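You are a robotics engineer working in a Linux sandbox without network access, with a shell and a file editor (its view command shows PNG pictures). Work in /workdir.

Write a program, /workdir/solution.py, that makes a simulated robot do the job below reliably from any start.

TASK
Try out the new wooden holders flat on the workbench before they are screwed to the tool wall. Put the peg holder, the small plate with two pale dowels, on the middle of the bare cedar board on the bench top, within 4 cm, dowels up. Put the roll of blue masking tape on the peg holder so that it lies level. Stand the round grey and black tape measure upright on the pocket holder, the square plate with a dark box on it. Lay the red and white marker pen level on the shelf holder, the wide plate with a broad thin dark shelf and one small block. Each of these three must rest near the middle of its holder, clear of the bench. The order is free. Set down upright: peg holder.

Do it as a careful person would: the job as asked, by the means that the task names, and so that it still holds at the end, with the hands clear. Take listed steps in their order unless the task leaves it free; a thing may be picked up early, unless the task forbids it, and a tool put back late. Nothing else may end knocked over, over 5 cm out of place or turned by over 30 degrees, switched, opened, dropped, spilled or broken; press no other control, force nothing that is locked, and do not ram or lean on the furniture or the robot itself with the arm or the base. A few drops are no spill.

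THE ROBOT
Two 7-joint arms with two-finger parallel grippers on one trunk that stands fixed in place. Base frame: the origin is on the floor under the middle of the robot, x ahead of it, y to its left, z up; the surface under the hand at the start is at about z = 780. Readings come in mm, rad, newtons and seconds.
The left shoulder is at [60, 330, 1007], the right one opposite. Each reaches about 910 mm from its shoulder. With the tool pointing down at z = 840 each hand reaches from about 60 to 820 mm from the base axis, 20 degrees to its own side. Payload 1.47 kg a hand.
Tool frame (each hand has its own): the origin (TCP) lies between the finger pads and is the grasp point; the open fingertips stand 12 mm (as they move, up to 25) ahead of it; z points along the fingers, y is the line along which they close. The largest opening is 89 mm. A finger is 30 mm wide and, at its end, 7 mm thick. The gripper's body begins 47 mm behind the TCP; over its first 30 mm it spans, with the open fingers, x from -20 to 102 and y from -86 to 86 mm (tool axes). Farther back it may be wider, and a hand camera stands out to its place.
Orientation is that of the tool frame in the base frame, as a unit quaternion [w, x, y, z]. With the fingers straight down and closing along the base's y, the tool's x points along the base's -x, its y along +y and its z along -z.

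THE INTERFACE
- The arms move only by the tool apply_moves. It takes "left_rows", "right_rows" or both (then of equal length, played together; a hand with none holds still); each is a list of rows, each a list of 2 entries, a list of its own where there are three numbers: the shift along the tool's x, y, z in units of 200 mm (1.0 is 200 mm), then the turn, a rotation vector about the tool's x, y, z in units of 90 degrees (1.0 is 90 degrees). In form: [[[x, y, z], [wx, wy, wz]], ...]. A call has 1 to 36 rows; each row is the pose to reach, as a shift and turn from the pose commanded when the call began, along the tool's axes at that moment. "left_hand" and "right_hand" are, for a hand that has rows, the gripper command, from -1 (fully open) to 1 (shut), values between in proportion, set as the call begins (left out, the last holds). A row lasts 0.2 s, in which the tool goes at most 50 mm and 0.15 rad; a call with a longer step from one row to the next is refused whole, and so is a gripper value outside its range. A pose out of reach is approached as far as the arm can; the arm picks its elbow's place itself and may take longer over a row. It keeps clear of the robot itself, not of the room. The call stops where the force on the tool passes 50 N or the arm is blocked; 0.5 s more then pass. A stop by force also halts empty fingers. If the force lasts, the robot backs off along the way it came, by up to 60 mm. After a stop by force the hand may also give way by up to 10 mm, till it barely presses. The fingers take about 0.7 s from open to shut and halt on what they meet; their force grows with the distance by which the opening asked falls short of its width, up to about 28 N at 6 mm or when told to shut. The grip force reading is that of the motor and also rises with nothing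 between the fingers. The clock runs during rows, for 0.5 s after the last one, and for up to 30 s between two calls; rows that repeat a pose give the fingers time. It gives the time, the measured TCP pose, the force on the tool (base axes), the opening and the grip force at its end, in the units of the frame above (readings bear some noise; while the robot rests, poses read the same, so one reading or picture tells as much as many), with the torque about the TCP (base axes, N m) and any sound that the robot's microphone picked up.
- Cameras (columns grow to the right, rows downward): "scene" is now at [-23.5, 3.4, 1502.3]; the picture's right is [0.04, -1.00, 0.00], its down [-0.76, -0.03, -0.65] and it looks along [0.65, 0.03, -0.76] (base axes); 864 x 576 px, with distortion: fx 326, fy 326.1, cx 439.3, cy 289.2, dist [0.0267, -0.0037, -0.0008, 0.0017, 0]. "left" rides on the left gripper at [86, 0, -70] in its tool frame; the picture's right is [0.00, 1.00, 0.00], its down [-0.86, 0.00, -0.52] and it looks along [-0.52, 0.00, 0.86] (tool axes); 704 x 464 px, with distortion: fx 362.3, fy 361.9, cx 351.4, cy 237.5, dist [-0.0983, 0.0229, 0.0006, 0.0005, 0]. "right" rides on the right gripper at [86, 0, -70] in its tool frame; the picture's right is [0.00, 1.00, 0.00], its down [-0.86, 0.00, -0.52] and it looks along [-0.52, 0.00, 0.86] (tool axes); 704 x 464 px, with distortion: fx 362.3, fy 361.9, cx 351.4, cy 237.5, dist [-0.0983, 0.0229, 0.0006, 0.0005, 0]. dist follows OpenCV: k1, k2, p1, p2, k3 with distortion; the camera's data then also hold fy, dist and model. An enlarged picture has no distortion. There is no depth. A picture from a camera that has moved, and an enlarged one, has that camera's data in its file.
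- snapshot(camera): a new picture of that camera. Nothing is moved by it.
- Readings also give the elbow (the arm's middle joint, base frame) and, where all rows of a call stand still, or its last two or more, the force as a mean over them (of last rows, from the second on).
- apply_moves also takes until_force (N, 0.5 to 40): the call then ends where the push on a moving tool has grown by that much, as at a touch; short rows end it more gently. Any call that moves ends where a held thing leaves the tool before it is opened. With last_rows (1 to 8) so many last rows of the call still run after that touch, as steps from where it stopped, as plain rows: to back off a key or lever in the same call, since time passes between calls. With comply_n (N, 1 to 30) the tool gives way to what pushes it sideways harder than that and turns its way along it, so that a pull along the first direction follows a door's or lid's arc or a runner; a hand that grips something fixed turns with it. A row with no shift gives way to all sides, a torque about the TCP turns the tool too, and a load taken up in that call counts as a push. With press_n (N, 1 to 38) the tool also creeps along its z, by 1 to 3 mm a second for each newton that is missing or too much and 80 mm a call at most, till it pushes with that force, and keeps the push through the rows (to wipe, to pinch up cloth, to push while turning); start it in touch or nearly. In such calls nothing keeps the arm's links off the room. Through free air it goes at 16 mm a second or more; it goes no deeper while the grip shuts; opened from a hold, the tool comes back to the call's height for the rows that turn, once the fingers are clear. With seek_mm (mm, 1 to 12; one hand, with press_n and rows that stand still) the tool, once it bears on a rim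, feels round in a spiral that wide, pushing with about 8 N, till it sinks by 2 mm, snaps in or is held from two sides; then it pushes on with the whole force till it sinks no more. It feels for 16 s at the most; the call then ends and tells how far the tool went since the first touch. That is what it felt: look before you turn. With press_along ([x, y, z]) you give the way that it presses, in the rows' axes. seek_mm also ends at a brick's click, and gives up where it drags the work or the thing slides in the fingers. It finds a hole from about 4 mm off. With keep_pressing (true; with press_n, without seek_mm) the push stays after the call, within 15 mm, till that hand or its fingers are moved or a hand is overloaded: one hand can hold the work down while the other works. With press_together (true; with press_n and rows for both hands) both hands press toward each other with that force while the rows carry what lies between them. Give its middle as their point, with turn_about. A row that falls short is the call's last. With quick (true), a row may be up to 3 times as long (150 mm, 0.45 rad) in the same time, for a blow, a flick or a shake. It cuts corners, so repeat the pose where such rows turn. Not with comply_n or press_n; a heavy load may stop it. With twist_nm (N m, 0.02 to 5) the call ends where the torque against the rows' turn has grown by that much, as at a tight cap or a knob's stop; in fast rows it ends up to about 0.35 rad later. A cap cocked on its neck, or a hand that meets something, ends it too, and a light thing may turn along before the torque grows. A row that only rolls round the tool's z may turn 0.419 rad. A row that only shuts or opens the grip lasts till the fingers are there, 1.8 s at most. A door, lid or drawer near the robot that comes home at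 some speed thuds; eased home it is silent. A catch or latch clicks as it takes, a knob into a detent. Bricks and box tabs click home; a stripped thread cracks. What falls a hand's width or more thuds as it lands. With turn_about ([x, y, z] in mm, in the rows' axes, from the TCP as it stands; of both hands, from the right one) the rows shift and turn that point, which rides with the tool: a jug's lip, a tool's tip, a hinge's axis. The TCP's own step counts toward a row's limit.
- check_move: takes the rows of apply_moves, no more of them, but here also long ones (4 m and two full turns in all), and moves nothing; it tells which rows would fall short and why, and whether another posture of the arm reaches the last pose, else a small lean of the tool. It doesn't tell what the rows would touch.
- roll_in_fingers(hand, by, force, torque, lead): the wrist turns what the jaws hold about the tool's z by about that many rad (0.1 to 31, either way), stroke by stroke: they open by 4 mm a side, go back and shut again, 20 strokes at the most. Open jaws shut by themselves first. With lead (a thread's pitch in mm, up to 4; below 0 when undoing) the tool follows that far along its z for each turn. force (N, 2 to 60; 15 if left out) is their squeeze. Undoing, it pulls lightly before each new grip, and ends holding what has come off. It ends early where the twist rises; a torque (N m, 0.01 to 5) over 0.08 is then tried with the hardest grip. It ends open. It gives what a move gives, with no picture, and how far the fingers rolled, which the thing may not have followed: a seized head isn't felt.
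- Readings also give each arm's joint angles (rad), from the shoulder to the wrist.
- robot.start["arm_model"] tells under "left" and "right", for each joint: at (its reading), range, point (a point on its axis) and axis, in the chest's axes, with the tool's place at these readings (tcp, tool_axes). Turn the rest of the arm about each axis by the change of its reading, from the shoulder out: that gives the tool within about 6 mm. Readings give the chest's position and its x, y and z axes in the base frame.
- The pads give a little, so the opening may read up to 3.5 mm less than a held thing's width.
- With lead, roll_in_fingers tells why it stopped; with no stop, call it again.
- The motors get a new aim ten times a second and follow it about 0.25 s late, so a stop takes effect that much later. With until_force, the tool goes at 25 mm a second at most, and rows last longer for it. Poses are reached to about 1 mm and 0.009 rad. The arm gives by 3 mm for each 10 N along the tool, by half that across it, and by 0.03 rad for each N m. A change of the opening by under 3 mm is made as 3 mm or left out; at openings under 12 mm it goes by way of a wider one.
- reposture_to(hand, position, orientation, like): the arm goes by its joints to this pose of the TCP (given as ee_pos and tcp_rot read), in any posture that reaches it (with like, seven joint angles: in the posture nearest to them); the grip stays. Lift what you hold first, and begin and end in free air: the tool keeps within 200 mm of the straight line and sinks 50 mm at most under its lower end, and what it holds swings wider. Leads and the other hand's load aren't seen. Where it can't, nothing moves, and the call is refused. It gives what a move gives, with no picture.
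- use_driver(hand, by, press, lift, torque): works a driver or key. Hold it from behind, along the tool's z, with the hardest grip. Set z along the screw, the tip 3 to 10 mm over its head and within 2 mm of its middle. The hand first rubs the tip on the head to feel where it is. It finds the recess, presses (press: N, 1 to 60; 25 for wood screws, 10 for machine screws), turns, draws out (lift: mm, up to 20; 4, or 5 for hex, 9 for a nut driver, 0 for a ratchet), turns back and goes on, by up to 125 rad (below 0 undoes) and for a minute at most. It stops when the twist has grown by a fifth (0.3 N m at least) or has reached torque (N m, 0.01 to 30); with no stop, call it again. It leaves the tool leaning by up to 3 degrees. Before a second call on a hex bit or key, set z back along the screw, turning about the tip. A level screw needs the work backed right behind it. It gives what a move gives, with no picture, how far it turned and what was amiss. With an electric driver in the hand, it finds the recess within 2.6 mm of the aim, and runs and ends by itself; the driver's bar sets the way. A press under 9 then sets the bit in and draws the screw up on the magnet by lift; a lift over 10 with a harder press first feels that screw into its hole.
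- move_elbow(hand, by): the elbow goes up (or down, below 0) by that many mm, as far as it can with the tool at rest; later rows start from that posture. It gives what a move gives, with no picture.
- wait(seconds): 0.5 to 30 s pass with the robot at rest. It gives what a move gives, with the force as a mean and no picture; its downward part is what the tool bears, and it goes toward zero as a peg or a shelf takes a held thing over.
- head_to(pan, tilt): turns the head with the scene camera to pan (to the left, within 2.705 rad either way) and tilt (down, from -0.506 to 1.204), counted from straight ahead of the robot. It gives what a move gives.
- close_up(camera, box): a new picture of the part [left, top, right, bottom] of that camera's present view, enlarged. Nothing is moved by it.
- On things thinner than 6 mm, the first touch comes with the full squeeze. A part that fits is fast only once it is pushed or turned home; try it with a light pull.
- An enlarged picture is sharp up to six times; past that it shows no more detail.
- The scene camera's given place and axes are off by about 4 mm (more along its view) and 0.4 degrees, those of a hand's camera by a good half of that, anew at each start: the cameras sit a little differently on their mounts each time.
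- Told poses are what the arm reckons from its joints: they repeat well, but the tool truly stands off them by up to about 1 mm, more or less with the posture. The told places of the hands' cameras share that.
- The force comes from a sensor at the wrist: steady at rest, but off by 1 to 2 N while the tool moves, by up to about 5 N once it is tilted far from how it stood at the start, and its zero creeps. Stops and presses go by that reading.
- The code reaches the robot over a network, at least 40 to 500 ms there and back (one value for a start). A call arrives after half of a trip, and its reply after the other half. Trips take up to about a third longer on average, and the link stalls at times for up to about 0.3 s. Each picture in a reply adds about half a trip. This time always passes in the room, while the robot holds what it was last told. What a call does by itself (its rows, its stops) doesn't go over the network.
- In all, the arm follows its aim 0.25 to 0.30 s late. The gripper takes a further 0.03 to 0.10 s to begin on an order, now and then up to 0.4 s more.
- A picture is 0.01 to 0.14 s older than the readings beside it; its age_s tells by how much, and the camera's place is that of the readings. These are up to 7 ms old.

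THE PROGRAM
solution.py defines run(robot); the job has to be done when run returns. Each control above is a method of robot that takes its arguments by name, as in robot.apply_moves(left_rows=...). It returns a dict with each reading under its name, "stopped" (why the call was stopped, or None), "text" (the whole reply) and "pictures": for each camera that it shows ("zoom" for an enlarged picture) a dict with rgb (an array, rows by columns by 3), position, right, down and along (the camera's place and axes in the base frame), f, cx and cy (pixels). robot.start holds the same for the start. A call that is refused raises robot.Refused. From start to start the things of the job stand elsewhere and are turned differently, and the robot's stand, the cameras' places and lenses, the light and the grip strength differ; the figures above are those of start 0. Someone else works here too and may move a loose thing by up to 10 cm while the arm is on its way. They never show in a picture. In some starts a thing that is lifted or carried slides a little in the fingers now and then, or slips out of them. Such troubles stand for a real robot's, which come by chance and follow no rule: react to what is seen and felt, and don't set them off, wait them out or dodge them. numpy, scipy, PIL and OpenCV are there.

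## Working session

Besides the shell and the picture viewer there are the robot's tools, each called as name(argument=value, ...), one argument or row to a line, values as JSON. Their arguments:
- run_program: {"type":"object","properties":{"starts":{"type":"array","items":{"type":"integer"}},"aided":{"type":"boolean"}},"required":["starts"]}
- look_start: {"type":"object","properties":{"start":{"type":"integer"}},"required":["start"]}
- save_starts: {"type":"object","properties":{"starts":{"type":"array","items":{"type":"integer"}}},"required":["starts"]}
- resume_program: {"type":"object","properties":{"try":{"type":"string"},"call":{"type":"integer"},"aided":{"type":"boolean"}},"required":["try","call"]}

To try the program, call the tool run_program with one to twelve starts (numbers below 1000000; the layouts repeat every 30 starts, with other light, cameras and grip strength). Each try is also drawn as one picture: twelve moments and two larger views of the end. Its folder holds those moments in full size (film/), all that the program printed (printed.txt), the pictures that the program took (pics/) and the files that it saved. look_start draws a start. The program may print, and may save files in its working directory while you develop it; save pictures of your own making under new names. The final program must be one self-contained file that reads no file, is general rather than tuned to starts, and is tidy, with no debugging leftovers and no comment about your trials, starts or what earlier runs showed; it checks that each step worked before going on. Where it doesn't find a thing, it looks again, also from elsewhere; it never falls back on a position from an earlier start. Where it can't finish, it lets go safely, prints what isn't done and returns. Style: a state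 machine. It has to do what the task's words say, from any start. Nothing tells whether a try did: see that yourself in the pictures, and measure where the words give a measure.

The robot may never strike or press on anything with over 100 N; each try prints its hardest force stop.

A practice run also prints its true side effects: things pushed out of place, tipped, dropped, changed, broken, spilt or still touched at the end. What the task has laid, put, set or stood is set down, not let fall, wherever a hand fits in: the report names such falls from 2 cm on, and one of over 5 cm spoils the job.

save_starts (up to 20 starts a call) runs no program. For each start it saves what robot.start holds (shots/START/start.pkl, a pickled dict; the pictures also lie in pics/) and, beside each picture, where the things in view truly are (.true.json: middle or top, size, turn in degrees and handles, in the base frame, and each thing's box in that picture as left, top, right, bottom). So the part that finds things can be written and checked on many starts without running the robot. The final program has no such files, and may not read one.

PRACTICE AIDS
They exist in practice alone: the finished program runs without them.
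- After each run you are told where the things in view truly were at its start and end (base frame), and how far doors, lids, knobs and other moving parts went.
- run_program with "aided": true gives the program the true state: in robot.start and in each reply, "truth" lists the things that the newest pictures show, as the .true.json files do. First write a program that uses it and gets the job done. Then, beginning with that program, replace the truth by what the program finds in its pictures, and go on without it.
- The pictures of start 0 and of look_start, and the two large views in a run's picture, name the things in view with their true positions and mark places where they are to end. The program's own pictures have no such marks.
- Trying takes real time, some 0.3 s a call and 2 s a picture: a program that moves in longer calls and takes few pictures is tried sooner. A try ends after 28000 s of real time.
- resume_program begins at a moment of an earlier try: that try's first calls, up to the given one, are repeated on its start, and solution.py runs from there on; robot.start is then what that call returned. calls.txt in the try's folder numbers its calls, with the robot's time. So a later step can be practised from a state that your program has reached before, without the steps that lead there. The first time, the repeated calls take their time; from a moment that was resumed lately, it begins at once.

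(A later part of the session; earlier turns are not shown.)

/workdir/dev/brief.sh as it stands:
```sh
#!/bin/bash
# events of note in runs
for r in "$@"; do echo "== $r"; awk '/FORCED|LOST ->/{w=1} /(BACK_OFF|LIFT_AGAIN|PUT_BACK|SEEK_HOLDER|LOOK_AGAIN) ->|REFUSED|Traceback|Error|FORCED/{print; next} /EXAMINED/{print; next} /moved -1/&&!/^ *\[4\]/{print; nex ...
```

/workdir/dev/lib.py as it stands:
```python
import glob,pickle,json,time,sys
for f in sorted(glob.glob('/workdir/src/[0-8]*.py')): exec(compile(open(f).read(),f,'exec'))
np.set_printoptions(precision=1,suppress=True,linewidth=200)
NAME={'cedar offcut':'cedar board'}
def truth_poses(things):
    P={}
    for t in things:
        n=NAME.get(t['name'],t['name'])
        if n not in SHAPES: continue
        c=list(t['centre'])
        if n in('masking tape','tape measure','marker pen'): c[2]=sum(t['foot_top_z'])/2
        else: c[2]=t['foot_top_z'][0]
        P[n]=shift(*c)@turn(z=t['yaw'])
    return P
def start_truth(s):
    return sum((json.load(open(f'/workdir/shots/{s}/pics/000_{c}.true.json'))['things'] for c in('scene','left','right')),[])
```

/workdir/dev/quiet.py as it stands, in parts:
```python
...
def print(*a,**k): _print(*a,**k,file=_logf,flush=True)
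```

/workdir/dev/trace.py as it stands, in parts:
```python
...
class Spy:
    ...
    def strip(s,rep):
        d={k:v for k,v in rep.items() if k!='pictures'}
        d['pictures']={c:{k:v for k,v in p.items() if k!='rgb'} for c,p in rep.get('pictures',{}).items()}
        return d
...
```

run_program(
  starts=[18,8,13,16,17,31,33,34],
  aided=true,
)

```text
start 18: the program ran to its end; ended at 483 s after 226 calls; force stops 0; side effects: masking tape tipped; picture: runs/014_start18/film.png
truly, at the start (base frame, mm): peg holder middle [339.0, 282.0, 826.0], turned 127.0 degrees; cedar offcut middle [540.0, 28.0, 788.0], turned -90.0 degrees; masking tape middle [377.0, 68.0, 792.0], turned 153.0 degrees; tape measure middle [290.0, -108.0, 813.0], turned -141.0 degrees; pocket holder middle [441.0, -279.0, 818.0], turned -155.0 degrees; marker pen middle [730.0, 218.0, 789.0], turned -69.0 degrees; shelf holder middle [591.0, 344.0, 823.0], turned -98.0 degrees; wood screw middle [380.0, 228.0, 809.0], turned 127.0 degrees; wood screw middle [298.0, 336.0, 809.0], turned 164.0 degrees; wood screw middle [573.0, 347.0, 809.0], turned -61.0 degrees; clamp screw middle [603.0, -249.0, 793.0], turned to -0.0 degrees (shut 0.0, open 360.0)
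truly, at the end (base frame, mm): peg holder middle [542.0, 29.0, 842.0], turned 90.0 degrees; cedar offcut middle [540.0, 28.0, 788.0], turned -90.0 degrees; masking tape middle [543.0, 61.0, 824.0], turned 110.0 degrees; tape measure middle [436.0, -270.0, 889.0], turned -155.0 degrees; pocket holder middle [441.0, -279.0, 818.0], turned -155.0 degrees; marker pen middle [590.0, 325.0, 804.0], turned -98.0 degrees; shelf holder middle [591.0, 344.0, 823.0], turned -98.0 degrees; pencil middle [400.0, -480.0, 784.0], turned -90.0 degrees
truly, parts that move: clamp screw turns from 0 (shut) to 360 (open) degrees: -0 at the start, -0 to -0 on the way, -0 at the end; left bench drawer slides from 0 (shut) to 360 (open) mm: 0 at the start, 0 to 0 on the way, 0 at the end; right bench drawer slides from 0 (shut) to 360 (open) mm: 0 at the start, 0 to 0 on the way, 0 at the end; clamp pad slides from -18 (shut) to 120 (open) mm: -0 at the start, -0 to -0 on the way, -0 at the end; direction switch slides from 5 (shut) to -5 (open) mm: 5 at the start, 5 to 5 on the way, 5 at the end; driver bit turns from 0 (shut) to 360 (open) degrees: 0 at the start, 0 to 0 on the way, 0 at the end

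start 8: the program ran to its end; ended at 498 s after 223 calls; force stops 0; side effects: tape measure tipped; peg holder was let fall 4 cm into its place; picture: runs/014_start8/film.png
truly, at the start (base frame, mm): peg holder middle [370.0, 102.0, 826.0], turned 176.0 degrees; cedar offcut middle [607.0, -101.0, 788.0], turned -87.0 degrees; masking tape middle [365.0, -29.0, 792.0], turned -17.0 degrees; tape measure middle [400.0, -156.0, 813.0], turned 148.0 degrees; pocket holder middle [381.0, -352.0, 818.0], turned 32.0 degrees; marker pen middle [689.0, 101.0, 789.0], turned 165.0 degrees; shelf holder middle [490.0, 312.0, 823.0], turned -51.0 degrees; wood screw middle [302.0, 107.0, 809.0], turned -147.0 degrees; wood screw middle [438.0, 97.0, 809.0], turned 176.0 degrees; wood screw middle [476.0, 301.0, 809.0], turned -14.0 degrees
truly, at the end (base frame, mm): peg holder middle [608.0, -102.0, 842.0], turned 94.0 degrees; cedar offcut middle [607.0, -101.0, 788.0], turned -87.0 degrees; masking tape middle [609.0, -135.0, 824.0], turned -23.0 degrees; tape measure middle [375.0, -374.0, 889.0], turned 33.0 degrees; pocket holder middle [379.0, -353.0, 818.0], turned 32.0 degrees; marker pen middle [502.0, 297.0, 804.0], turned 130.0 degrees; shelf holder middle [490.0, 312.0, 823.0], turned -51.0 degrees; pencil middle [451.0, -580.0, 784.0], turned -90.0 degrees; wood screw middle [476.0, 301.0, 809.0], turned -14.0 degrees; wood screw middle [541.0, 354.0, 809.0], turned -51.0 degrees
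truly, parts that move: left bench drawer slides from 0 (shut) to 360 (open) mm: 0 at the start, 0 to 0 on the way, 0 at the end; clamp screw turns from 0 (shut) to 360 (open) degrees: -0 at the start, -4 to -0 on the way, -4 at the end; right bench drawer slides from 0 (shut) to 360 (open) mm: 0 at the start, 0 to 0 on the way, 0 at the end; clamp pad slides from -18 (shut) to 120 (open) mm: -0 at the start, -0 to -0 on the way, -0 at the end; direction switch slides from 5 (shut) to -5 (open) mm: 5 at the start, 5 to 5 on the way, 5 at the end; driver trigger slides from 0 (shut) to 8 (open) mm: -0 at the start, -0 to -0 on the way, -0 at the end; driver bit turns from 0 (shut) to 360 (open) degrees: 0 at the start, 0 to 0 on the way, 0 at the end; left release button of pack 1 slides from 0 (shut) to 2 (open) mm: -0 at the start, -0 to -0 on the way, -0 at the end

start 13: the program ran to its end; ended at 525 s after 192 calls; force stops 0; side effects: tape measure tipped; tape measure was dropped, not set down; tape measure was let fall 10 cm into its place; picture: runs/014_start13/film.png
truly, at the start (base frame, mm): peg holder middle [440.0, 172.0, 826.0], turned -146.0 degrees; cedar offcut middle [640.0, -25.0, 788.0], turned -90.0 degrees; masking tape middle [422.0, 20.0, 792.0], turned 2.0 degrees; tape measure middle [465.0, -147.0, 813.0], turned -122.0 degrees; pocket holder middle [459.0, -287.0, 818.0], turned -93.0 degrees; marker pen middle [822.0, -71.0, 789.0], turned -149.0 degrees; shelf holder middle [526.0, 384.0, 823.0], turned 109.0 degrees; wood screw middle [384.0, 134.0, 809.0], turned -109.0 degrees; wood screw middle [496.0, 210.0, 809.0], turned -146.0 degrees; wood screw middle [464.0, 363.0, 809.0], turned 109.0 degrees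; wood screw middle [543.0, 390.0, 809.0], turned 146.0 degrees
truly, at the end (base frame, mm): peg holder middle [643.0, -26.0, 842.0], turned -92.0 degrees; cedar offcut middle [641.0, -25.0, 788.0], turned -90.0 degrees; masking tape middle [643.0, -58.0, 824.0], turned 47.0 degrees; tape measure middle [503.0, -191.0, 814.0], turned 96.0 degrees; pocket holder middle [458.0, -296.0, 818.0], turned -95.0 degrees; marker pen middle [514.0, 404.0, 804.0], turned -71.0 degrees; shelf holder middle [526.0, 384.0, 823.0], turned 109.0 degrees; wood screw middle [464.0, 363.0, 809.0], turned 109.0 degrees; pencil middle [500.0, -530.0, 784.0], turned -90.0 degrees
truly, parts that move: clamp screw turns from 0 (shut) to 360 (open) degrees: -0 at the start, -0 to -0 on the way, -0 at the end; clamp pad slides from -18 (shut) to 120 (open) mm: -0 at the start, -0 to -0 on the way, -0 at the end; left bench drawer slides from 0 (shut) to 360 (open) mm: 0 at the start, 0 to 0 on the way, 0 at the end; right bench drawer slides from 0 (shut) to 360 (open) mm: 0 at the start, 0 to 0 on the way, 0 at the end
Not done: the tape measure is not on the pocket holder; no way was found to put it there.

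start 16: the program ran to its end; ended at 596 s after 262 calls; force stops 0; side effects: masking tape was dropped, not set down; tape measure was dropped, not set down; marker was dropped, not set down; picture: runs/014_start16/film.png
truly, at the start (base frame, mm): peg holder middle [366.0, 250.0, 826.0], turned -90.0 degrees; cedar offcut middle [556.0, 30.0, 788.0], turned -90.0 degrees; masking tape middle [401.0, 76.0, 792.0], turned -69.0 degrees; tape measure middle [389.0, -88.0, 813.0], turned -176.0 degrees; pocket holder middle [409.0, -318.0, 818.0], turned -99.0 degrees; marker pen middle [750.0, 171.0, 789.0], turned -78.0 degrees; shelf holder middle [414.0, 475.0, 823.0], turned -174.0 degrees; wood screw middle [421.0, 409.0, 809.0], turned -174.0 degrees; wood screw middle [366.0, 318.0, 809.0], turned -90.0 degrees; wood screw middle [412.0, 493.0, 809.0], turned -137.0 degrees; wood screw middle [366.0, 182.0, 809.0], turned -53.0 degrees; clamp screw middle [619.0, -247.0, 793.0], turned to -0.0 degrees (shut 0.0, open 360.0); wood screw middle [645.0, 535.0, 809.0], turned -47.0 degrees
truly, at the end (base frame, mm): peg holder middle [556.0, 29.0, 842.0], turned -91.0 degrees; cedar offcut middle [556.0, 30.0, 788.0], turned -90.0 degrees; masking tape middle [558.0, 61.0, 824.0], turned -22.0 degrees; tape measure middle [396.0, -317.0, 889.0], turned -99.0 degrees; pocket holder middle [409.0, -318.0, 818.0], turned -99.0 degrees; marker pen middle [392.0, 471.0, 806.0], turned 5.0 degrees; shelf holder middle [414.0, 475.0, 823.0], turned -174.0 degrees; wood screw middle [412.0, 493.0, 809.0], turned -137.0 degrees; wood screw middle [421.0, 409.0, 809.0], turned -174.0 degrees; pencil middle [450.0, -530.0, 784.0], turned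 -90.0 degrees
truly, parts that move: clamp screw turns from 0 (shut) to 360 (open) degrees: -0 at the start, -0 to -0 on the way, -0 at the end; left bench drawer slides from 0 (shut) to 360 (open) mm: 0 at the start, 0 to 0 on the way, 0 at the end; right bench drawer slides from 0 (shut) to 360 (open) mm: 0 at the start, 0 to 0 on the way, 0 at the end; clamp pad slides from -18 (shut) to 120 (open) mm: -0 at the start, -0 to -0 on the way, -0 at the end; direction switch slides from 5 (shut) to -5 (open) mm: 5 at the start, 5 to 5 on the way, 5 at the end

start 17: the program ran to its end; ended at 382 s after 167 calls; force stops 0; side effects: none; picture: runs/014_start17/film.png
truly, at the start (base frame, mm): peg holder middle [310.0, 200.0, 826.0], turned -90.0 degrees; cedar offcut middle [497.0, -60.0, 788.0], turned -88.0 degrees; masking tape middle [322.0, 6.0, 792.0], turned 123.0 degrees; tape measure middle [353.0, -145.0, 813.0], turned -121.0 degrees; pocket holder middle [417.0, -344.0, 818.0], turned 21.0 degrees; marker pen middle [681.0, 227.0, 789.0], turned -88.0 degrees; shelf holder middle [325.0, 401.0, 823.0], turned -87.0 degrees; wood screw middle [310.0, 132.0, 809.0], turned -53.0 degrees; wood screw middle [310.0, 268.0, 809.0], turned -90.0 degrees; wood screw middle [307.0, 400.0, 809.0], turned -50.0 degrees; wood screw middle [391.0, 404.0, 809.0], turned -87.0 degrees; clamp screw middle [563.0, -296.0, 793.0], turned to 0.3 degrees (shut 0.0, open 360.0)
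truly, at the end (base frame, mm): peg holder middle [497.0, -60.0, 842.0], turned -88.0 degrees; cedar offcut middle [497.0, -60.0, 788.0], turned -88.0 degrees; masking tape middle [499.0, -94.0, 824.0], turned 128.0 degrees; tape measure middle [424.0, -357.0, 889.0], turned -158.0 degrees; pocket holder middle [417.0, -344.0, 818.0], turned 21.0 degrees; marker pen middle [327.0, 381.0, 805.0], turned -87.0 degrees; shelf holder middle [325.0, 401.0, 823.0], turned -87.0 degrees; wood screw middle [307.0, 400.0, 809.0], turned -50.0 degrees; pencil middle [401.0, -580.0, 784.0], turned -90.0 degrees; wood screw middle [589.0, 486.0, 809.0], turned -47.0 degrees
truly, parts that move: clamp screw turns from 0 (shut) to 360 (open) degrees: 0.3 at the start, 0.3 to 0.3 on the way, 0.3 at the end; left bench drawer slides from 0 (shut) to 360 (open) mm: 0 at the start, 0 to 0 on the way, 0 at the end; right bench drawer slides from 0 (shut) to 360 (open) mm: 0 at the start, 0 to 0 on the way, 0 at the end; clamp pad slides from -18 (shut) to 120 (open) mm: 0 at the start, 0 to 0 on the way, 0 at the end; direction switch slides from 5 (shut) to -5 (open) mm: 5 at the start, 5 to 5 on the way, 5 at the end

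start 31: the program ran to its end; ended at 485 s after 177 calls; force stops 0; side effects: none; picture: runs/014_start31/film.png
truly, at the start (base frame, mm): peg holder middle [372.0, 210.0, 826.0], turned 89.0 degrees; cedar offcut middle [564.0, -2.0, 788.0], turned -87.0 degrees; masking tape middle [389.0, 19.0, 792.0], turned -172.0 degrees; tape measure middle [416.0, -146.0, 813.0], turned -156.0 degrees; pocket holder middle [419.0, -319.0, 818.0], turned -32.0 degrees; marker pen middle [724.0, -12.0, 789.0], turned -81.0 degrees; shelf holder middle [496.0, 356.0, 823.0], turned -9.0 degrees; clamp screw middle [610.0, -247.0, 793.0], turned to -0.0 degrees (shut 0.0, open 360.0); wood screw middle [370.0, 142.0, 809.0], turned 89.0 degrees; wood screw middle [374.0, 278.0, 809.0], turned 126.0 degrees; wood screw middle [493.0, 338.0, 809.0], turned 28.0 degrees; clamp pad middle [719.0, -270.0, 793.0], slid to -0.0 (shut -18.0, open 120.0); right bench drawer middle [525.0, -253.0, 645.0], slid to 0.0 (shut 0.0, open 360.0); pencil middle [450.0, -530.0, 784.0], turned -90.0 degrees; large c-clamp middle [772.0, -240.0, 793.0], turned -102.0 degrees
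truly, at the end (base frame, mm): peg holder middle [566.0, -5.0, 842.0], turned 94.0 degrees; cedar offcut middle [564.0, -2.0, 788.0], turned -87.0 degrees; masking tape middle [563.0, 27.0, 824.0], turned -103.0 degrees; tape measure middle [412.0, -332.0, 889.0], turned 148.0 degrees; pocket holder middle [419.0, -319.0, 818.0], turned -32.0 degrees; marker pen middle [516.0, 353.0, 806.0], turned -10.0 degrees; shelf holder middle [496.0, 356.0, 823.0], turned -9.0 degrees; pencil middle [450.0, -530.0, 784.0], turned -90.0 degrees; wood screw middle [493.0, 338.0, 809.0], turned 28.0 degrees
truly, parts that move: clamp screw turns from 0 (shut) to 360 (open) degrees: -0 at the start, -0 to -0 on the way, -0 at the end; clamp pad slides from -18 (shut) to 120 (open) mm: -0 at the start, -0 to -0 on the way, -0 at the end; right bench drawer slides from 0 (shut) to 360 (open) mm: 0 at the start, 0 to 0 on the way, 0 at the end; left bench drawer slides from 0 (shut) to 360 (open) mm: 0 at the start, 0 to 0 on the way, 0 at the end; driver bit turns from 0 (shut) to 360 (open) degrees: 0 at the start, 0 to 0 on the way, 0 at the end

start 33: the program ran to its end; ended at 659 s after 251 calls; force stops 0; side effects: tape measure tipped; tape measure was dropped, not set down; tape measure was let fall 13 cm into its place; picture: runs/014_start33/film.png
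truly, at the start (base frame, mm): peg holder middle [453.0, 248.0, 826.0], turned -10.0 degrees; cedar offcut middle [559.0, 20.0, 788.0], turned -77.0 degrees; masking tape middle [373.0, 100.0, 792.0], turned -90.0 degrees; tape measure middle [339.0, -42.0, 813.0], turned -96.0 degrees; pocket holder middle [488.0, -275.0, 818.0], turned 156.0 degrees; marker pen middle [742.0, 71.0, 789.0], turned 12.0 degrees; shelf holder middle [668.0, 323.0, 823.0], turned 41.0 degrees; wood screw middle [386.0, 259.0, 809.0], turned -10.0 degrees; wood screw middle [520.0, 236.0, 809.0], turned 27.0 degrees; clamp screw middle [626.0, -197.0, 793.0], turned to -0.0 degrees (shut 0.0, open 360.0)
truly, at the end (base frame, mm): peg holder middle [561.0, 19.0, 842.0], turned -78.0 degrees; cedar offcut middle [559.0, 20.0, 788.0], turned -77.0 degrees; masking tape middle [567.0, -12.0, 824.0], turned -121.0 degrees; tape measure middle [360.0, -184.0, 796.0], turned -59.0 degrees; pocket holder middle [488.0, -275.0, 818.0], turned 156.0 degrees; marker pen middle [653.0, 311.0, 805.0], turned 41.0 degrees; shelf holder middle [668.0, 323.0, 823.0], turned 41.0 degrees; pencil middle [450.0, -480.0, 784.0], turned -90.0 degrees
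truly, parts that move: clamp screw turns from 0 (shut) to 360 (open) degrees: -0 at the start, -0 to -0 on the way, -0 at the end; clamp pad slides from -18 (shut) to 120 (open) mm: -0 at the start, -0 to -0 on the way, -0 at the end; direction switch slides from 5 (shut) to -5 (open) mm: 5 at the start, 5 to 5 on the way, 5 at the end; driver trigger slides from 0 (shut) to 8 (open) mm: -0 at the start, -0 to -0 on the way, -0 at the end; driver bit turns from 0 (shut) to 360 (open) degrees: 0 at the start, 0 to 0 on the way, 0 at the end; left bench drawer slides from 0 (shut) to 360 (open) mm: 0 at the start, 0 to 0 on the way, 0 at the end; right bench drawer slides from 0 (shut) to 360 (open) mm: 0 at the start, 0 to 0 on the way, 0 at the end
Not done: the tape measure is not on the pocket holder; no way was found to put it there.

start 34: the program ran to its end; ended at 299 s after 148 calls; force stops 0; side effects: none; picture: runs/014_start34/film.png
truly, at the start (base frame, mm): peg holder middle [339.0, 251.0, 826.0], turned 84.0 degrees; cedar offcut middle [650.0, 286.0, 788.0], turned 175.0 degrees; masking tape middle [418.0, 66.0, 792.0], turned -1.0 degrees; tape measure middle [436.0, -84.0, 813.0], turned -26.0 degrees; pocket holder middle [377.0, -217.0, 818.0], turned -100.0 degrees; marker pen middle [863.0, -30.0, 789.0], turned -89.0 degrees; shelf holder middle [497.0, 497.0, 823.0], turned 40.0 degrees; wood screw middle [346.0, 319.0, 809.0], turned 121.0 degrees; wood screw middle [332.0, 183.0, 809.0], turned 84.0 degrees; clamp screw middle [653.0, -217.0, 793.0], turned to -0.0 degrees (shut 0.0, open 360.0); wood screw middle [509.0, 483.0, 809.0], turned 77.0 degrees; wood screw middle [454.0, 547.0, 809.0], turned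 40.0 degrees; clamp pad middle [762.0, -240.0, 793.0], slid to -0.0 (shut -18.0, open 120.0); right bench drawer middle [525.0, -253.0, 645.0], slid to 0.0 (shut 0.0, open 360.0); left bench drawer middle [525.0, 272.0, 645.0], slid to 0.0 (shut 0.0, open 360.0); large c-clamp middle [815.0, -210.0, 793.0], turned -102.0 degrees
truly, at the end (base frame, mm): peg holder middle [649.0, 286.0, 842.0], turned -5.0 degrees; cedar offcut middle [650.0, 286.0, 788.0], turned 175.0 degrees; masking tape middle [616.0, 287.0, 824.0], turned -5.0 degrees; tape measure middle [363.0, -209.0, 889.0], turned 79.0 degrees; pocket holder middle [377.0, -217.0, 818.0], turned -100.0 degrees; marker pen middle [511.0, 512.0, 805.0], turned -139.0 degrees; shelf holder middle [497.0, 497.0, 823.0], turned 40.0 degrees; wood screw middle [454.0, 547.0, 809.0], turned 40.0 degrees; pencil middle [450.0, -530.0, 784.0], turned -90.0 degrees; wood screw middle [509.0, 483.0, 809.0], turned 77.0 degrees
truly, parts that move: clamp screw turns from 0 (shut) to 360 (open) degrees: -0 at the start, -0 to -0 on the way, -0 at the end; clamp pad slides from -18 (shut) to 120 (open) mm: -0 at the start, -0 to -0 on the way, -0 at the end; right bench drawer slides from 0 (shut) to 360 (open) mm: 0 at the start, 0 to 0 on the way, 0 at the end; left bench drawer slides from 0 (shut) to 360 (open) mm: 0 at the start, 0 to 0 on the way, 0 at the end
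```

```bash
cd /workdir && dev/brief.sh runs/014_start13 runs/014_start33 runs/014_start16 runs/014_start8
```

```text
== runs/014_start13
FORCED DROP marker pen [627.9 202.6 870.4]
[19] t=62 CARRY -> LOST tcp [628. 203. 870.]
[22] marker pen SEEN far 0.67 moved -1 [654. 164. 789.] err [-1. -2. -0.] tilt 0/0 top [780.0, 798.0]
[24] marker pen EXAMINED 0.73/0 0.73/0 0.73/0 0.73/0 moved 2 [654. 166. 789.] err [-1. -0. -0.] tilt 0/0 top [780.0, 798.0]
FORCED DROP tape measure [ 454.3 -237.6  938.3]
[64] t=150 CARRY -> LOST tcp [ 454. -238.  938.]
[67] tape measure SEEN far 0.43 fallen 0.61 moved -1 [544. -64. 814.] err [ 3.  1. -1.] tilt 115/120 top [767.0, 863.0]
[69] tape measure EXAMINED 0.61/117 0.54/22 0.34/108 0.51/110 moved 4 [546. -65. 811.] err [ 5. -0. -4.] tilt 117/120 top [767.0, 863.0]
FORCED DROP peg holder [558.1  22.3 977.5]
[84] t=217 CARRY -> LOST tcp [558.  22. 978.]
[86] peg holder SEEN far 0.46 fallen 0.62 moved -1 [536.  81. 784.] err [ 12.  -5. -15.] tilt 7/14 top [780.0, 910.0] ERRBIG
[88] peg holder EXAMINED 0.47/12 0.63/13 0.29/130 0.29/101 0.19/90 0.24/105 moved 19 [525.  83. 800.] err [ 0.  2. -1.] tilt 13/14 top [780.0, 910.0]
FORCED DROP masking tape [589.4  -0.9 968. ]
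[128] t=355 CARRY -> LOST tcp [589.  -1. 968.]
[131] masking tape SEEN far 0.86 moved -1 [512.  71. 792.] err [1. 0. 0.] tilt 0/0 top [780.0, 805.0]
[135] tape measure SEEN near 0.41 v1.00 far 0.45 moved 9 [537. -63. 814.] err [ 3. 11. -0.] tilt 0/103 top [771.0, 857.0] ERRBIG
[137] tape measure SEEN near 0.37 v1.00 far 0.37 moved 2 [536. -62. 814.] err [ 2. 12. -0.] tilt 0/103 top [771.0, 857.0] ERRBIG
[142] held 0.59 change [  0.4  -2.1 -13.6] 27deg err [  3.  10. -14.] tilt 27/103 top [834.0, 920.0] ERRBIG
[143] t=388 CARRY -> LOST tcp [ 507. -129.  934.]
[146] tape measure SEEN far 0.44 fallen 0.66 moved -1 [ 507. -192.  812.] err [ 4. -1. -3.] tilt 103/101 top [772.0, 856.0]
[148] tape measure EXAMINED 0.66/104 0.54/23 0.37/108 0.65/104 moved 4 [ 509. -193.  809.] err [ 6. -2. -5.] tilt 104/101 top [772.0, 856.0]
[150] masking tape EXAMINED 0.81/0 0.81/0 0.80/0 0.32/81 0.14/90 moved 2 [512.  73. 792.] err [1. 2. 0.] tilt 0/0 top [780.0, 805.0]
[159] masking tape GONE near 0.26 v0.86 far 0.27 moved 0 [512.  76. 792.] err [1. 5. 0.] tilt 0/0 top [780.0, 805.0]
[160] t=460 BACK_OFF -> SURVEY tcp [472.  12. 911.]
[165] masking tape EXAMINED 0.80/0 0.80/0 0.81/0 0.31/82 0.14/90 moved 3 [512.  74. 792.] err [1. 3. 0.] tilt 0/0 top [780.0, 805.0]
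== runs/014_start33
[11] t=45 BACK_OFF -> SURVEY tcp [668.  56. 917.]
[16] marker pen EXAMINED 0.74/0 0.74/0 0.31/16 0.42/0 moved 1 [771.  -6. 789.] err [-2. -1. -1.] tilt 0/54 top [776.0, 804.0]
FORCED DROP marker pen [621.  226.3 923.6]
[32] t=89 CARRY -> LOST tcp [621. 226. 924.]
[35] marker pen SEEN far 0.71 moved -1 [689. 185. 789.] err [-3. -2. -0.] tilt 0/18 top [777.0, 800.0]
[37] marker pen EXAMINED 0.74/0 0.74/0 0.74/0 0.74/0 moved 1 [690. 186. 789.] err [-2. -1. -0.] tilt 0/18 top [777.0, 800.0]
FORCED DROP tape measure [ 432.4 -175.1  943.9]
[77] t=180 CARRY -> LOST tcp [ 432. -175.  944.]
[80] tape measure SEEN far 0.37 fallen 0.68 moved -1 [ 358. -187.  798.] err [-2. -3.  2.] tilt 90/90 top [780.0, 812.0]
[82] tape measure EXAMINED 0.63/90 0.42/20 0.62/90 0.34/72 moved 0 [ 358. -186.  798.] err [-2. -3.  2.] tilt 90/90 top [780.0, 812.0]
REFUSED reposture_to it found no way there; nothing moved
REFUSED reposture_to it found no way there; nothing moved
REFUSED reposture_to it found no way there; nothing moved
[89] tape measure EXAMINED 0.63/90 0.38/0 0.63/90 0.40/75 moved 0 [ 358. -186.  798.] err [-2. -2.  2.] tilt 90/90 top [780.0, 812.0]
REFUSED reposture_to it found no way there; nothing moved
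REFUSED reposture_to it found no way there; nothing moved
REFUSED reposture_to it found no way there; nothing moved
[96] tape measure EXAMINED 0.63/90 0.39/0 0.62/90 0.34/90 moved 0 [ 358. -186.  798.] err [-2. -2.  2.] tilt 90/90 top [780.0, 812.0]
REFUSED reposture_to it found no way there; nothing moved
REFUSED reposture_to it found no way there; nothing moved
REFUSED reposture_to it found no way there; nothing moved
[103] tape measure EXAMINED 0.63/90 0.39/0 0.63/90 0.42/93 moved 0 [ 358. -186.  798.] err [-2. -3.  2.] tilt 90/90 top [780.0, 812.0]
REFUSED reposture_to it found no way there; nothing moved
REFUSED reposture_to it found no way there; nothing moved
REFUSED reposture_to it found no way there; nothing moved
[110] tape measure EXAMINED 0.62/90 0.39/0 0.63/90 0.42/62 moved 0 [ 358. -187.  798.] err [-2. -3.  2.] tilt 90/90 top [780.0, 812.0]
REFUSED reposture_to it found no way there; nothing moved
REFUSED reposture_to it found no way there; nothing moved
REFUSED reposture_to it found no way there; nothing moved
[117] tape measure EXAMINED 0.63/90 0.43/22 0.63/90 0.39/93 moved 0 [ 358. -187.  798.] err [-2. -3.  2.] tilt 90/90 top [780.0, 812.0]
REFUSED reposture_to it found no way there; nothing moved
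REFUSED reposture_to it found no way there; nothing moved
REFUSED reposture_to it found no way there; nothing moved
[124] tape measure EXAMINED 0.62/90 0.38/0 0.61/90 0.35/90 moved 0 [ 358. -186.  798.] err [-2. -3.  2.] tilt 90/90 top [780.0, 812.0]
REFUSED reposture_to it found no way there; nothing moved
REFUSED reposture_to it found no way there; nothing moved
REFUSED reposture_to it found no way there; nothing moved
[131] tape measure EXAMINED 0.62/90 0.42/21 0.62/90 0.30/90 moved 0 [ 358. -187.  798.] err [-2. -3.  2.] tilt 90/90 top [780.0, 812.0]
REFUSED reposture_to it found no way there; nothing moved
REFUSED reposture_to it found no way there; nothing moved
REFUSED reposture_to it found no way there; nothing moved
FORCED DROP peg holder [525.1 104.8 921.6]
[151] t=478 CARRY -> LOST tcp [525. 105. 922.]
[154] peg holder SEEN far 0.66 moved -1 [521. 110. 780.] err [ 11.  -0. -16.] tilt 0/0 top [796.0, 888.0] ERRBIG
[156] peg holder EXAMINED 0.66/2 0.65/0 0.33/122 0.33/90 0.28/96 0.35/90 moved 18 [509. 109. 794.] err [-0. -2. -2.] tilt 2/0 top [796.0, 888.0]
FORCED DROP masking tape [514.5  31.1 968. ]
[195] t=593 CARRY -> LOST tcp [514.  31. 968.]
[198] masking tape SEEN far 0.85 moved -1 [423. -16. 792.] err [ 0. -3.  0.] tilt 0/0 top [780.0, 805.0]
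[200] masking tape EXAMINED 0.80/0 0.80/0 0.80/0 0.21/64 0.16/90 moved 3 [424. -14. 792.] err [ 1. -1.  0.] tilt 0/0 top [780.0, 805.0]
== runs/014_start16
FORCED DROP marker pen [511.2 466.1 939. ]
[19] t=56 CARRY -> LOST tcp [511. 466. 939.]
[22] marker pen SEEN far 0.70 moved -1 [504. 381. 789.] err [-0. -2. -1.] tilt 0/72 top [777.0, 803.0]
[24] marker pen EXAMINED 0.70/0 0.70/0 0.25/12 0.70/0 moved 2 [505. 383. 789.] err [ 1. -0. -1.] tilt 0/72 top [777.0, 803.0]
[40] held 0.52 change [-12.    0.3 -28.5] 22deg err [-11.  -0. -29.] tilt 22/71 top [806.0, 839.0] ERRBIG
[41] t=95 LIFT_AGAIN -> CARRY tcp [333. 466. 940.]
[42] held 0.43 change [-0.3 -0.1  0.1] 2deg err [-11.   0. -28.] tilt 23/71 top [903.0, 937.0] ERRBIG
[45] held 0.47 change [0.5 0.3 0.1] 2deg err [-11.  -1. -28.] tilt 21/71 top [835.0, 867.0] ERRBIG
[47] held 0.52 change [ 0.4 -0.   0.5] 1deg err [-11.   0. -28.] tilt 20/71 top [803.0, 836.0] ERRBIG
[48] t=112 LIFT_AGAIN -> CARRY tcp [337. 464. 967.]
[49] held 0.44 change [-0.  -0.1 -0.4] 1deg err [-10.  -1. -28.] tilt 21/71 top [932.0, 964.0] ERRBIG
[52] held 0.49 change [-0.6  0.2 -0.8] 0deg err [-11.  -0. -28.] tilt 21/71 top [835.0, 867.0] ERRBIG
[54] held 0.51 change [ 0.4 -0.3  1.2] 1deg err [-10.   0. -27.] tilt 20/71 top [803.0, 836.0] ERRBIG
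[55] t=128 LIFT_AGAIN -> CARRY tcp [339. 464. 967.]
[56] held 0.45 change [-0.1  0.  -0.2] 1deg err [-11.  -1. -28.] tilt 21/71 top [931.0, 964.0] ERRBIG
[60] t=144 PUT_BACK -> RELEASE tcp [458. 344. 807.]
[69] marker pen EXAMINED 0.73/0 0.73/0 0.41/5 0.17/6 moved 1 [504. 382. 789.] err [-0. -0. -1.] tilt 0/72 top [777.0, 803.0]
FORCED DROP tape measure [ 393.5 -226.8  944.4]
[109] t=227 CARRY -> LOST tcp [ 394. -227.  944.]
[112] tape measure SEEN far 0.41 fallen 0.65 moved -1 [ 382. -149.  798.] err [-4.  1.  2.] tilt 90/90 top [780.0, 812.0]
[114] tape measure EXAMINED 0.61/90 0.40/0 0.61/90 0.23/90 moved 0 [ 382. -149.  798.] err [-3.  1.  2.] tilt 90/90 top [780.0, 812.0]
[126] t=278 CARRY -> LOST tcp [ 389. -174.  923.]
[129] tape measure SEEN far 0.36 fallen 0.65 moved -1 [ 390. -152.  798.] err [-3.  2.  2.] tilt 90/90 top [780.0, 812.0]
[131] tape measure EXAMINED 0.59/90 0.22/0 0.59/90 0.23/90 moved 1 [ 390. -153.  798.] err [-3.  1.  2.] tilt 90/90 top [780.0, 812.0]
[143] t=329 CARRY -> LOST tcp [ 398. -195.  939.]
[146] tape measure SEEN far 0.37 fallen 0.66 moved -1 [ 412. -179.  798.] err [-3.  2.  2.] tilt 90/90 top [780.0, 812.0]
[148] tape measure EXAMINED 0.64/90 0.39/17 0.64/90 0.22/90 moved 2 [ 413. -180.  798.] err [-1.  1.  2.] tilt 90/90 top [780.0, 812.0]
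FORCED DROP peg holder [518.1 116.8 927.3]
[187] t=427 CARRY -> LOST tcp [518. 117. 927.]
[190] peg holder SEEN far 0.56 moved -1 [487. 126. 796.] err [ 0.  0. -4.] tilt 0/7 top [796.0, 896.0]
[192] peg holder EXAMINED 0.65/8 0.65/8 0.48/102 0.32/64 0.32/64 0.35/90 moved 7 [481. 125. 800.] err [ 0.  0. -1.] tilt 8/7 top [796.0, 896.0]
FORCED DROP masking tape [487.6  71.8 970.8]
[231] t=531 CARRY -> LOST tcp [488.  72. 971.]
[234] masking tape SEEN far 0.45 fallen 0.81 moved -1 [452.  72. 808.] err [-5. -2.  5.] tilt 26/11 top [775.0, 830.0]
[236] masking tape EXAMINED 0.79/11 0.79/11 0.80/11 0.29/50 0.25/120 moved 8 [457.  74. 802.] err [-0. -0. -1.] tilt 11/11 top [775.0, 830.0]
== runs/014_start8
[14] t=45 GRIP -> LOST tcp [629. 113. 855.]
[17] marker pen SEEN far 0.66 moved -1 [687. 108. 789.] err [-1.  0.  1.] tilt 0/54 top [774.0, 802.0]
[19] marker pen EXAMINED 0.68/0 0.68/0 0.29/10 0.68/0 moved 1 [688. 108. 789.] err [ 0. -0.  1.] tilt 0/54 top [774.0, 802.0]
FORCED DROP marker pen [527.  258.  942.5]
[34] t=82 CARRY -> LOST tcp [527. 258. 942.]
[37] marker pen SEEN far 0.71 moved -1 [571. 124. 789.] err [-1.  2.  1.] tilt 0/162 top [776.0, 801.0]
[39] marker pen EXAMINED 0.74/0 0.74/0 0.31/0 0.74/0 moved 1 [571. 123. 789.] err [-1.  1.  1.] tilt 0/162 top [776.0, 801.0]
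FORCED DROP tape measure [ 393.1 -313.1  943.1]
[79] t=159 CARRY -> LOST tcp [ 393. -313.  943.]
[82] tape measure SEEN far 0.67 moved -1 [ 465. -241.  814.] err [-0.  1.  1.] tilt 0/1 top [780.0, 847.0]
[84] tape measure EXAMINED 0.67/0 0.66/0 0.17/90 0.65/90 moved 1 [ 465. -241.  813.] err [0. 1. 1.] tilt 0/1 top [780.0, 847.0]
[96] t=199 CARRY -> LOST tcp [ 417. -321.  942.]
[99] tape measure SEEN far 0.72 moved -1 [ 542. -320.  813.] err [ 6. -3. -1.] tilt 0/126 top [766.0, 864.0]
[101] tape measure EXAMINED 0.67/0 0.67/0 0.23/113 0.66/90 moved 1 [ 542. -319.  814.] err [ 6. -2. -1.] tilt 0/126 top [766.0, 864.0]
[112] held 0.59 change [  1.1   0.7 -11.7] 28deg err [  4.  -1. -14.] tilt 28/128 top [860.0, 958.0] ERRBIG
[114] held 0.61 change [ 0.6 -0.3  3.7] 1deg err [ 9.  7. -1.] tilt 1/159 top [895.0, 985.0] ERRBIG
[117] held 0.62 change [0.  0.5 1.4] 0deg err [8. 7. 1.] tilt 0/159 top [864.0, 952.0] ERRBIG
[119] held 0.61 change [ 0.8 -0.2 -0.6] 0deg err [ 9.  7. -0.] tilt 0/159 top [846.0, 935.0] ERRBIG
[123] tape measure SEAT 0.12/0 moved 0 [ 388. -365.  890.] err [34. 21.  1.] tilt 0/155 top [843.0, 935.0] ERRBIG
[127] tape measure EXAMINED 0.47/0 0.47/0 0.39/95 0.45/90 moved 0 [ 354. -385.  889.] err [1. 1. 1.] tilt 0/155 top [843.0, 935.0]
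[135] tape measure SEEN near 0.37 v0.85 far 0.42 moved 4 [ 364. -380.  890.] err [10.  6.  1.] tilt 0/155 top [843.0, 935.0] ERRBIG
[138] held 0.32 change [-1.7  1.7  6.4] 4deg err [ 4.  5. 10.] tilt 3/152 top [885.0, 978.0] ERRBIG
FORCED DROP peg holder [ 601.5 -133.6  918.2]
[168] t=359 CARRY -> LOST tcp [ 602. -134.  918.]
[171] peg holder SEEN far 0.62 moved -1 [577. -70. 796.] err [1. 2. 0.] tilt 0/0 top [796.0, 888.0]
[173] peg holder EXAMINED 0.60/0 0.60/0 0.32/124 0.35/72 0.31/90 0.25/116 moved 2 [579. -71. 796.] err [3. 1. 0.] tilt 0/0 top [796.0, 888.0]
```

```bash
cd /workdir && for r in runs/006_* runs/007_* runs/008_* runs/009_* runs/010_* runs/014_*; do echo "$r: $(awk '/FORCED DROP/{f=1} /-> LOST/{if(!f) printf "%s %s %s| ", $2, $5, name; f=0} /CHOOSE -> APPROACH/{name=$8" "$9}' $r/log.txt 2>/dev/null)"; done | grep '|'; echo; grep -h "held " runs/009_*/log.txt | awk '{print}' | python3 -c "
import sys,re
n=0;big=0
for l in sys.stdin:
    m=re.search(r'change \[(.*?)\] (\d+)deg',l)
    v=[float(x) for x in m.group(1).split()]
    n+=1
    if abs(v[2])>5 or int(m.group(2))>8: big+=1; print(l.strip()[:120])
print(n,big)"
```

```text
runs/008_start13: t=158 CARRY tape measure| 
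runs/009_start11: t=89 CARRY tape measure| 
runs/009_start4: t=49 GRIP marker pen| t=249 CARRY masking tape| 
runs/009_start8: t=89 CARRY tape measure| 
runs/010_start18: t=42 GRIP marker pen| t=308 CARRY tape measure| t=510 GRIP masking tape| 
runs/014_start13: t=388 CARRY tape measure| 
runs/014_start16: t=278 CARRY tape measure| t=329 CARRY tape measure| 
runs/014_start18: t=45 GRIP marker pen| 
runs/014_start8: t=45 GRIP marker pen| t=199 CARRY tape measure| 

[40] held 0.60 change [  2.9   4.2 -40.6] 9deg err [-0.  2.  4.] tilt 9/1Traceback (most recent call last):
  File "<string>", line 6, in <module>
    v=[float(x) for x in m.group(1).split()]
                         ^^^^^^^
AttributeError: 'NoneType' object has no attribute 'group'
```

```bash
cd /workdir && cat dev/cases.py dev/replay.py; ls runs/014_start8/pics | head -80 | tr '\n' ' '
```

```text
exec(open('/workdir/dev/lib.py').read())
import os
def cases(pat='*'):
    return [c for f in sorted(glob.glob(f'/workdir/runs/{pat}/cases.pkl')) for c in pickle.load(open(f,'rb'))]
_last=[None,None]
def view_of(c):
    p,known,own,mount=c['made']; key=(p['file'],c['aligning'])
    if _last[0]!=key:
        _last[:]=key,View(dict(p,rgb=cv2.imread(p['file'])[...,::-1].copy()),known,own,mount)
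    v=_last[1]; v.open=np.unpackbits(c['open'])[:v.open.size].reshape(v.open.shape)>0
    return v
def scene_of(c):
    p,known,own,mount=c['scene']; return View(dict(p,rgb=cv2.imread(p['file'])[...,::-1].copy()),known,own,mount)
def eyes_of(c):
    e=Eyes.__new__(Eyes); e.bench=Bench(c['poses']); return e
def err(c,n,pose):
    t=c['truth'].get(n); return np.linalg.norm(carry(pose,SHAPES[n].centre)-t['centre']) if t else np.nan
def tag(c): return '%s[%d] %s %s'%(os.path.basename(c['run']),c['call'],os.path.basename(c['made'][0]['file'])[4:-4],c['a'][0] if c['what']!='load' else c['a'][1])
def tone_image(v):
    return np.clip(np.exp(v.tones@np.linalg.inv(TONE_AXES).T+[5.12,4.92,4.65])-10,0,255).astype(np.uint8)[...,::-1].copy()
def crop(v,items,r=70,k=5):
    """items: (name,pose,colour)"""
    m=v.project(carry(items[0][1],SHAPES[items[0][0]].centre)); A=np.float32([[k,0,(r-m[0])*k],[0,k,(r-m[1])*k]])
    im=tone_image(v); im[~v.open]=im[~v.open]//2+np.uint8([60,0,0]); im=cv2.warpAffine(im,A,(2*r*k,2*r*k),flags=cv2.INTER_CUBIC)
    for name,pose,col in items:
        sh=SHAPES[name]
        for u in v.project(carry(pose,sh.edges[sh.shown_edges(carry(inverse(pose),v.eye),600),0])): cv2.circle(im,tuple(np.int32(A@[*u,1]).tolist()),1,col,-1)
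    return im
"""replay.py RUN...: replays a run with its own solution.py and stores every locate/load/has_moved call in RUN/cases.pkl"""
import sys,os,glob,pickle,copy,cv2,numpy as np
def replay(run):
    run=os.path.abspath(run)
    L=pickle.load(open(run+'/log.pkl','rb'))
    files=[f for f in sorted(glob.glob(run+'/pics/*.png'),key=lambda f:int(os.path.basename(f).split('_')[0])) if not os.path.basename(f).startswith('000')]
    def load(p,f): return dict(p,rgb=cv2.imread(f)[...,::-1].copy(),file=f)
    class R:
        class Refused(Exception): pass
        def __init__(s):
            s.i=0; s.k=0; s.start=dict(L[0][3]); s.start['pictures']={c:load(p,f'{run}/pics/000_{c}.png') for c,p in s.start['pictures'].items()}
        def __getattr__(s,name):
            def f(**a):
                n,_,args,rep=L[s.i+1]
                if n!=name or (name=='reposture_to' and np.abs(np.subtract(a['position'],args['position'])).max()>1):
                    if name=='reposture_to': raise s.Refused('x')
                    raise SystemError('diverged at %d'%s.i)
                s.i+=1; rep=dict(rep); pics={}
                for c,p in rep['pictures'].items(): pics[c]=load(p,files[s.k]); s.k+=1
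                rep['pictures']=pics; return rep
            return f
    os.makedirs('/tmp/rp%d'%os.getpid(),exist_ok=True); os.chdir('/tmp/rp%d'%os.getpid())
    import types; M=types.ModuleType('sol'); sys.modules['sol']=M; G=M.__dict__
    exec(compile(open(run+"/solution.py").read(),"sol","exec"),G)
    V,E=G['View'],G['Eyes']; vi=V.__init__; cases=[]
    def init(s,picture,known,own=(),mount=np.eye(4)):
        vi(s,picture,known,own,mount); s.made=({k:v for k,v in picture.items() if k!='rgb'},dict(known),own,mount)
    V.__init__=init
    def wrap(what):
        f=getattr(E,what)
        def g(s,view,*a,**k):
            c=dict(what=what,run=run,call=G['_spy'].n,made=view.made,open=np.packbits(view.open),a=a,k=k,poses=dict(s.bench.poses),scene=getattr(getattr(s,'scene',None),'made',None),truth=dict(G['_spy'].truth),tools={h:s.body.tool(h) for h in G['HANDS']},aligning=bool(s.first_views))
            r=f(s,view,*a,**k); c['result']=getattr(r,'name',r); c['after']=dict(s.bench.poses); cases.append(c); return r
        setattr(E,what,g)
    for w in('locate','load','has_moved','examine','check_seat'):
        if hasattr(E,w): wrap(w)
    try: G['run'](R())
    except SystemError as e: print(run,e)
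    pickle.dump(cases,open(run+'/cases.pkl','wb')); print(run,len(cases),flush=True)
if __name__=='__main__':
    for r in [os.path.abspath(a) for a in sys.argv[1:]]: replay(r)
000_left.json 000_left.png 000_right.json 000_right.png 000_scene.json 000_scene.png 005_zoom.json 005_zoom.png 010_left.json 010_left.png 013_left.json 013_left.png 015_left.json 015_left.png 022_zoom.json 022_zoom.png 024_left.json 024_left.png 029_left.json 029_left.png 032_left.json 032_left.png 034_left.json 034_left.png 038_left.json 038_left.png 047_zoom.json 047_zoom.png 049_left.json 049_left.png 054_left.json 054_left.png 057_left.json 057_left.png 059_left.json 059_left.png 063_left.json 063_left.png 065_left.json 065_left.png 069_left.json 069_left.png 071_left.json 071_left.png 076_left.json 076_left.png 079_zoom.json 079_zoom.png 084_right.json 084_right.png 086_right.json 086_right.png 089_right.json 089_right.png 092_right.json 092_right.png 100_zoom.json 100_zoom.png 103_right.json 103_right.png 108_right.json 108_right.png 110_right.json 110_right.png 113_right.json 113_right.png 116_right.json 116_right.png 120_zoom.json 120_zoom.png 123_right.json 123_right.png 128_right.json 128_right.png 130_right.json 130_right.png 133_right.json 133_right.png 136_right.json 136_right.png 
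```

```bash
cd /workdir && for r in 008_start13 009_start11 009_start8 010_start18 014_start8 009_start4; do echo "== $r"; grep -v "SEEN\|HIDDEN" runs/$r/log.txt | awk '{a[NR]=$0} /FORCED DROP/{f=1} /-> LOST/{if(!f){for(i=NR-5;i<=NR;i++)print a[i]; print "--"}; f=0}' | cut -c1-200; done
```

```text
== 008_start13
[64] t=151 cpu 0.9 AIM -> GRIP tcp [ 466. -145.  822.] gap 63.6 place [ 446. -286.  897.]
[66] t=156 cpu 0.0 GRIP -> CARRY tcp [ 466. -145.  929.] gap 32.0 place [ 446. -286.  897.]
     [67] held 0.55 change [-0.5 -0.1  5.8] 0deg err [2. 2. 7.] tilt 0/1
     [68] stopped: stopped in row 3 (right hand): the held thing left the tool; the commanded pose is now the measured one
     [68] text: heard: thud
[68] t=158 cpu 0.3 CARRY -> LOST tcp [ 458. -209.  936.] gap 0.0 place [ 447. -285.  892.]
--
== 009_start11
[35] t=78 cpu 0.2 AIM -> AIM tcp [ 372. -196.  861.] gap 64.0 place [ 438. -369.  897.]
[37] t=81 cpu 0.7 AIM -> GRIP tcp [ 371. -196.  821.] gap 64.0 place [ 438. -369.  897.]
[39] t=86 cpu 0.0 GRIP -> CARRY tcp [ 371. -196.  905.] gap 32.0 place [ 438. -369.  897.]
     [40] held 0.60 change [  2.9   4.2 -40.6] 9deg err [-0.  2.  4.] tilt 9/1
     [41] stopped: stopped in row 10 (right hand): the held thing left the tool; the commanded pose is now the measured one
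[41] t=89 cpu 0.3 CARRY -> LOST tcp [ 435. -379.  983.] gap 0.0 place [ 435. -381.  937.]
--
== 009_start8
[35] t=80 cpu 0.2 AIM -> AIM tcp [ 402. -154.  861.] gap 64.0 place [ 390. -364.  897.]
[37] t=83 cpu 0.2 AIM -> GRIP tcp [ 402. -154.  822.] gap 64.0 place [ 390. -364.  897.]
[39] t=87 cpu 0.0 GRIP -> CARRY tcp [ 402. -154.  867.] gap 32.0 place [ 390. -364.  897.]
     [40] held 0.66 change [ 1.6  1.1 -0. ] 2deg err [2. 1. 1.] tilt 2/0
     [41] stopped: stopped in row 5 (right hand): the held thing left the tool; the commanded pose is now the measured one
[41] t=89 cpu 0.3 CARRY -> LOST tcp [ 398. -230.  913.] gap 0.0 place [ 390. -367.  898.]
--
== 010_start18
DROPS {'marker pen': 0.925611527059416, 'tape measure': 0.3740334454906614, 'peg holder': 0.8817717837506966, 'masking tape': 0.6606055548836279}
[8] t=32 cpu 0.3 AIM -> AIM tcp [704. 289. 917.] gap 34.3 place [605. 424. 824.]
[10] t=36 cpu 0.2 AIM -> AIM tcp [708. 281. 847.] gap 34.3 place [605. 424. 824.]
[12] t=38 cpu 0.4 AIM -> GRIP tcp [710. 276. 808.] gap 34.3 place [605. 424. 824.]
     [14] stopped: stopped in row 6 (left hand): the held thing left the tool; the commanded pose is now the measured one
[14] t=42 cpu 0.0 GRIP -> LOST tcp [711. 276. 872.] gap 0.0 place [605. 424. 824.]
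--
[140] t=301 cpu 0.9 AIM -> GRIP tcp [ 336. -143.  821.] gap 63.6 place [ 433. -264.  897.]
[142] t=306 cpu 0.0 GRIP -> CARRY tcp [ 336. -144.  912.] gap 31.9 place [ 433. -264.  897.]
     [143] held 0.58 change [ 0.7  0.5 -0.4] 0deg err [ 2.  1. -0.] tilt 1/0 top [870.0, 938.0]
     [144] stopped: stopped in row 4 (right hand): the held thing left the tool; the commanded pose is now the measured one
     [144] text: heard: thud
[144] t=308 cpu 0.3 CARRY -> LOST tcp [ 383. -201.  942.] gap 0.0 place [ 433. -264.  898.]
--
[233] t=498 cpu 0.0 APPROACH -> AIM tcp [441.  55. 981.] gap 40.1 place [585.  51. 846.]
[235] t=499 cpu 0.4 AIM -> AIM tcp [441.  56. 919.] gap 40.1 place [585.  51. 846.]
[237] t=503 cpu 0.2 AIM -> AIM tcp [423.  44. 852.] gap 40.1 place [585.  51. 846.]
[239] t=505 cpu 0.2 AIM -> GRIP tcp [412.  39. 814.] gap 40.1 place [585.  51. 846.]
     [241] stopped: stopped in row 10 (left hand): the held thing left the tool; the commanded pose is now the measured one
[241] t=510 cpu 0.0 GRIP -> LOST tcp [413.  40. 913.] gap 0.0 place [585.  51. 846.]
--
== 014_start8
DROPS {'marker pen': 0.4417748684998323, 'tape measure': 0.6286989498819717, 'peg holder': 0.9946939918851865}
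[8] t=34 cpu 0.3 AIM -> AIM tcp [614. 120. 918.] gap 33.9 place [439. 377. 824.]
[10] t=38 cpu 0.3 AIM -> AIM tcp [625. 114. 847.] gap 33.9 place [439. 377. 824.]
[12] t=41 cpu 0.5 AIM -> GRIP tcp [629. 114. 807.] gap 33.9 place [439. 377. 824.]
     [14] stopped: stopped in row 4 (left hand): the held thing left the tool; the commanded pose is now the measured one
[14] t=45 cpu 0.0 GRIP -> LOST tcp [629. 113. 855.] gap 0.0 place [439. 377. 824.]
--
[90] t=189 cpu 0.3 AIM -> AIM tcp [ 466. -241.  861.] gap 64.0 place [ 390. -365.  897.]
[92] t=192 cpu 0.9 AIM -> GRIP tcp [ 466. -240.  822.] gap 64.0 place [ 390. -365.  897.]
[94] t=197 cpu 0.0 GRIP -> CARRY tcp [ 466. -241.  916.] gap 32.0 place [ 390. -365.  897.]
     [95] held 0.60 change [0.7 0.9 0.5] 1deg err [2. 1. 0.] tilt 1/1 top [874.0, 941.0]
     [96] stopped: stopped in row 6 (right hand): the held thing left the tool; the commanded pose is now the measured one
[96] t=199 cpu 0.4 CARRY -> LOST tcp [ 417. -321.  942.] gap 0.0 place [ 390. -364.  897.]
--
== 009_start4
[6] t=37 cpu 0.0 APPROACH -> AIM tcp [ 802. -102.  991.] gap 54.1 place [541.  98. 811.]
[8] t=38 cpu 0.2 AIM -> AIM tcp [ 802. -102.  892.] gap 54.1 place [541.  98. 811.]
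[10] t=42 cpu 0.2 AIM -> AIM tcp [837. -70. 840.] gap 54.1 place [541.  98. 811.]
[12] t=45 cpu 0.5 AIM -> GRIP tcp [859. -55. 811.] gap 54.1 place [541.  98. 811.]
     [14] stopped: stopped in row 4 (right hand): the held thing left the tool; the commanded pose is now the measured one
[14] t=49 cpu 0.0 GRIP -> LOST tcp [859. -55. 852.] gap 0.0 place [541.  98. 811.]
--
[129] t=240 cpu 0.2 AIM -> AIM tcp [446. -45. 853.] gap 40.0 place [618. 241. 846.]
[131] t=243 cpu 0.2 AIM -> GRIP tcp [457. -39. 814.] gap 40.0 place [618. 241. 846.]
[133] t=247 cpu 0.0 GRIP -> CARRY tcp [457. -39. 874.] gap 20.8 place [618. 241. 846.]
     [134] held 0.83 change [-1.4 -3.6  0.3] 2deg err [-0. -1. -1.] tilt 0/0
     [135] stopped: stopped in row 7 (left hand): the held thing left the tool; the commanded pose is now the measured one
[135] t=249 cpu 0.3 CARRY -> LOST tcp [528.  84. 913.] gap 0.0 place [619. 244. 846.]
--
```

```bash
cd /workdir && ls -d runs/014_start8 runs/014_start13 runs/014_start16 runs/014_start33 | xargs -P2 -n1 env OMP_NUM_THREADS=1 python3 dev/replay.py
```

```text
Not done: the tape measure is not on the pocket holder; no way was found to put it there.
/workdir/runs/014_start13 136
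/workdir/runs/014_start16 183
/workdir/runs/014_start8 161
Not done: the tape measure is not on the pocket holder; no way was found to put it there.
/workdir/runs/014_start33 186
```

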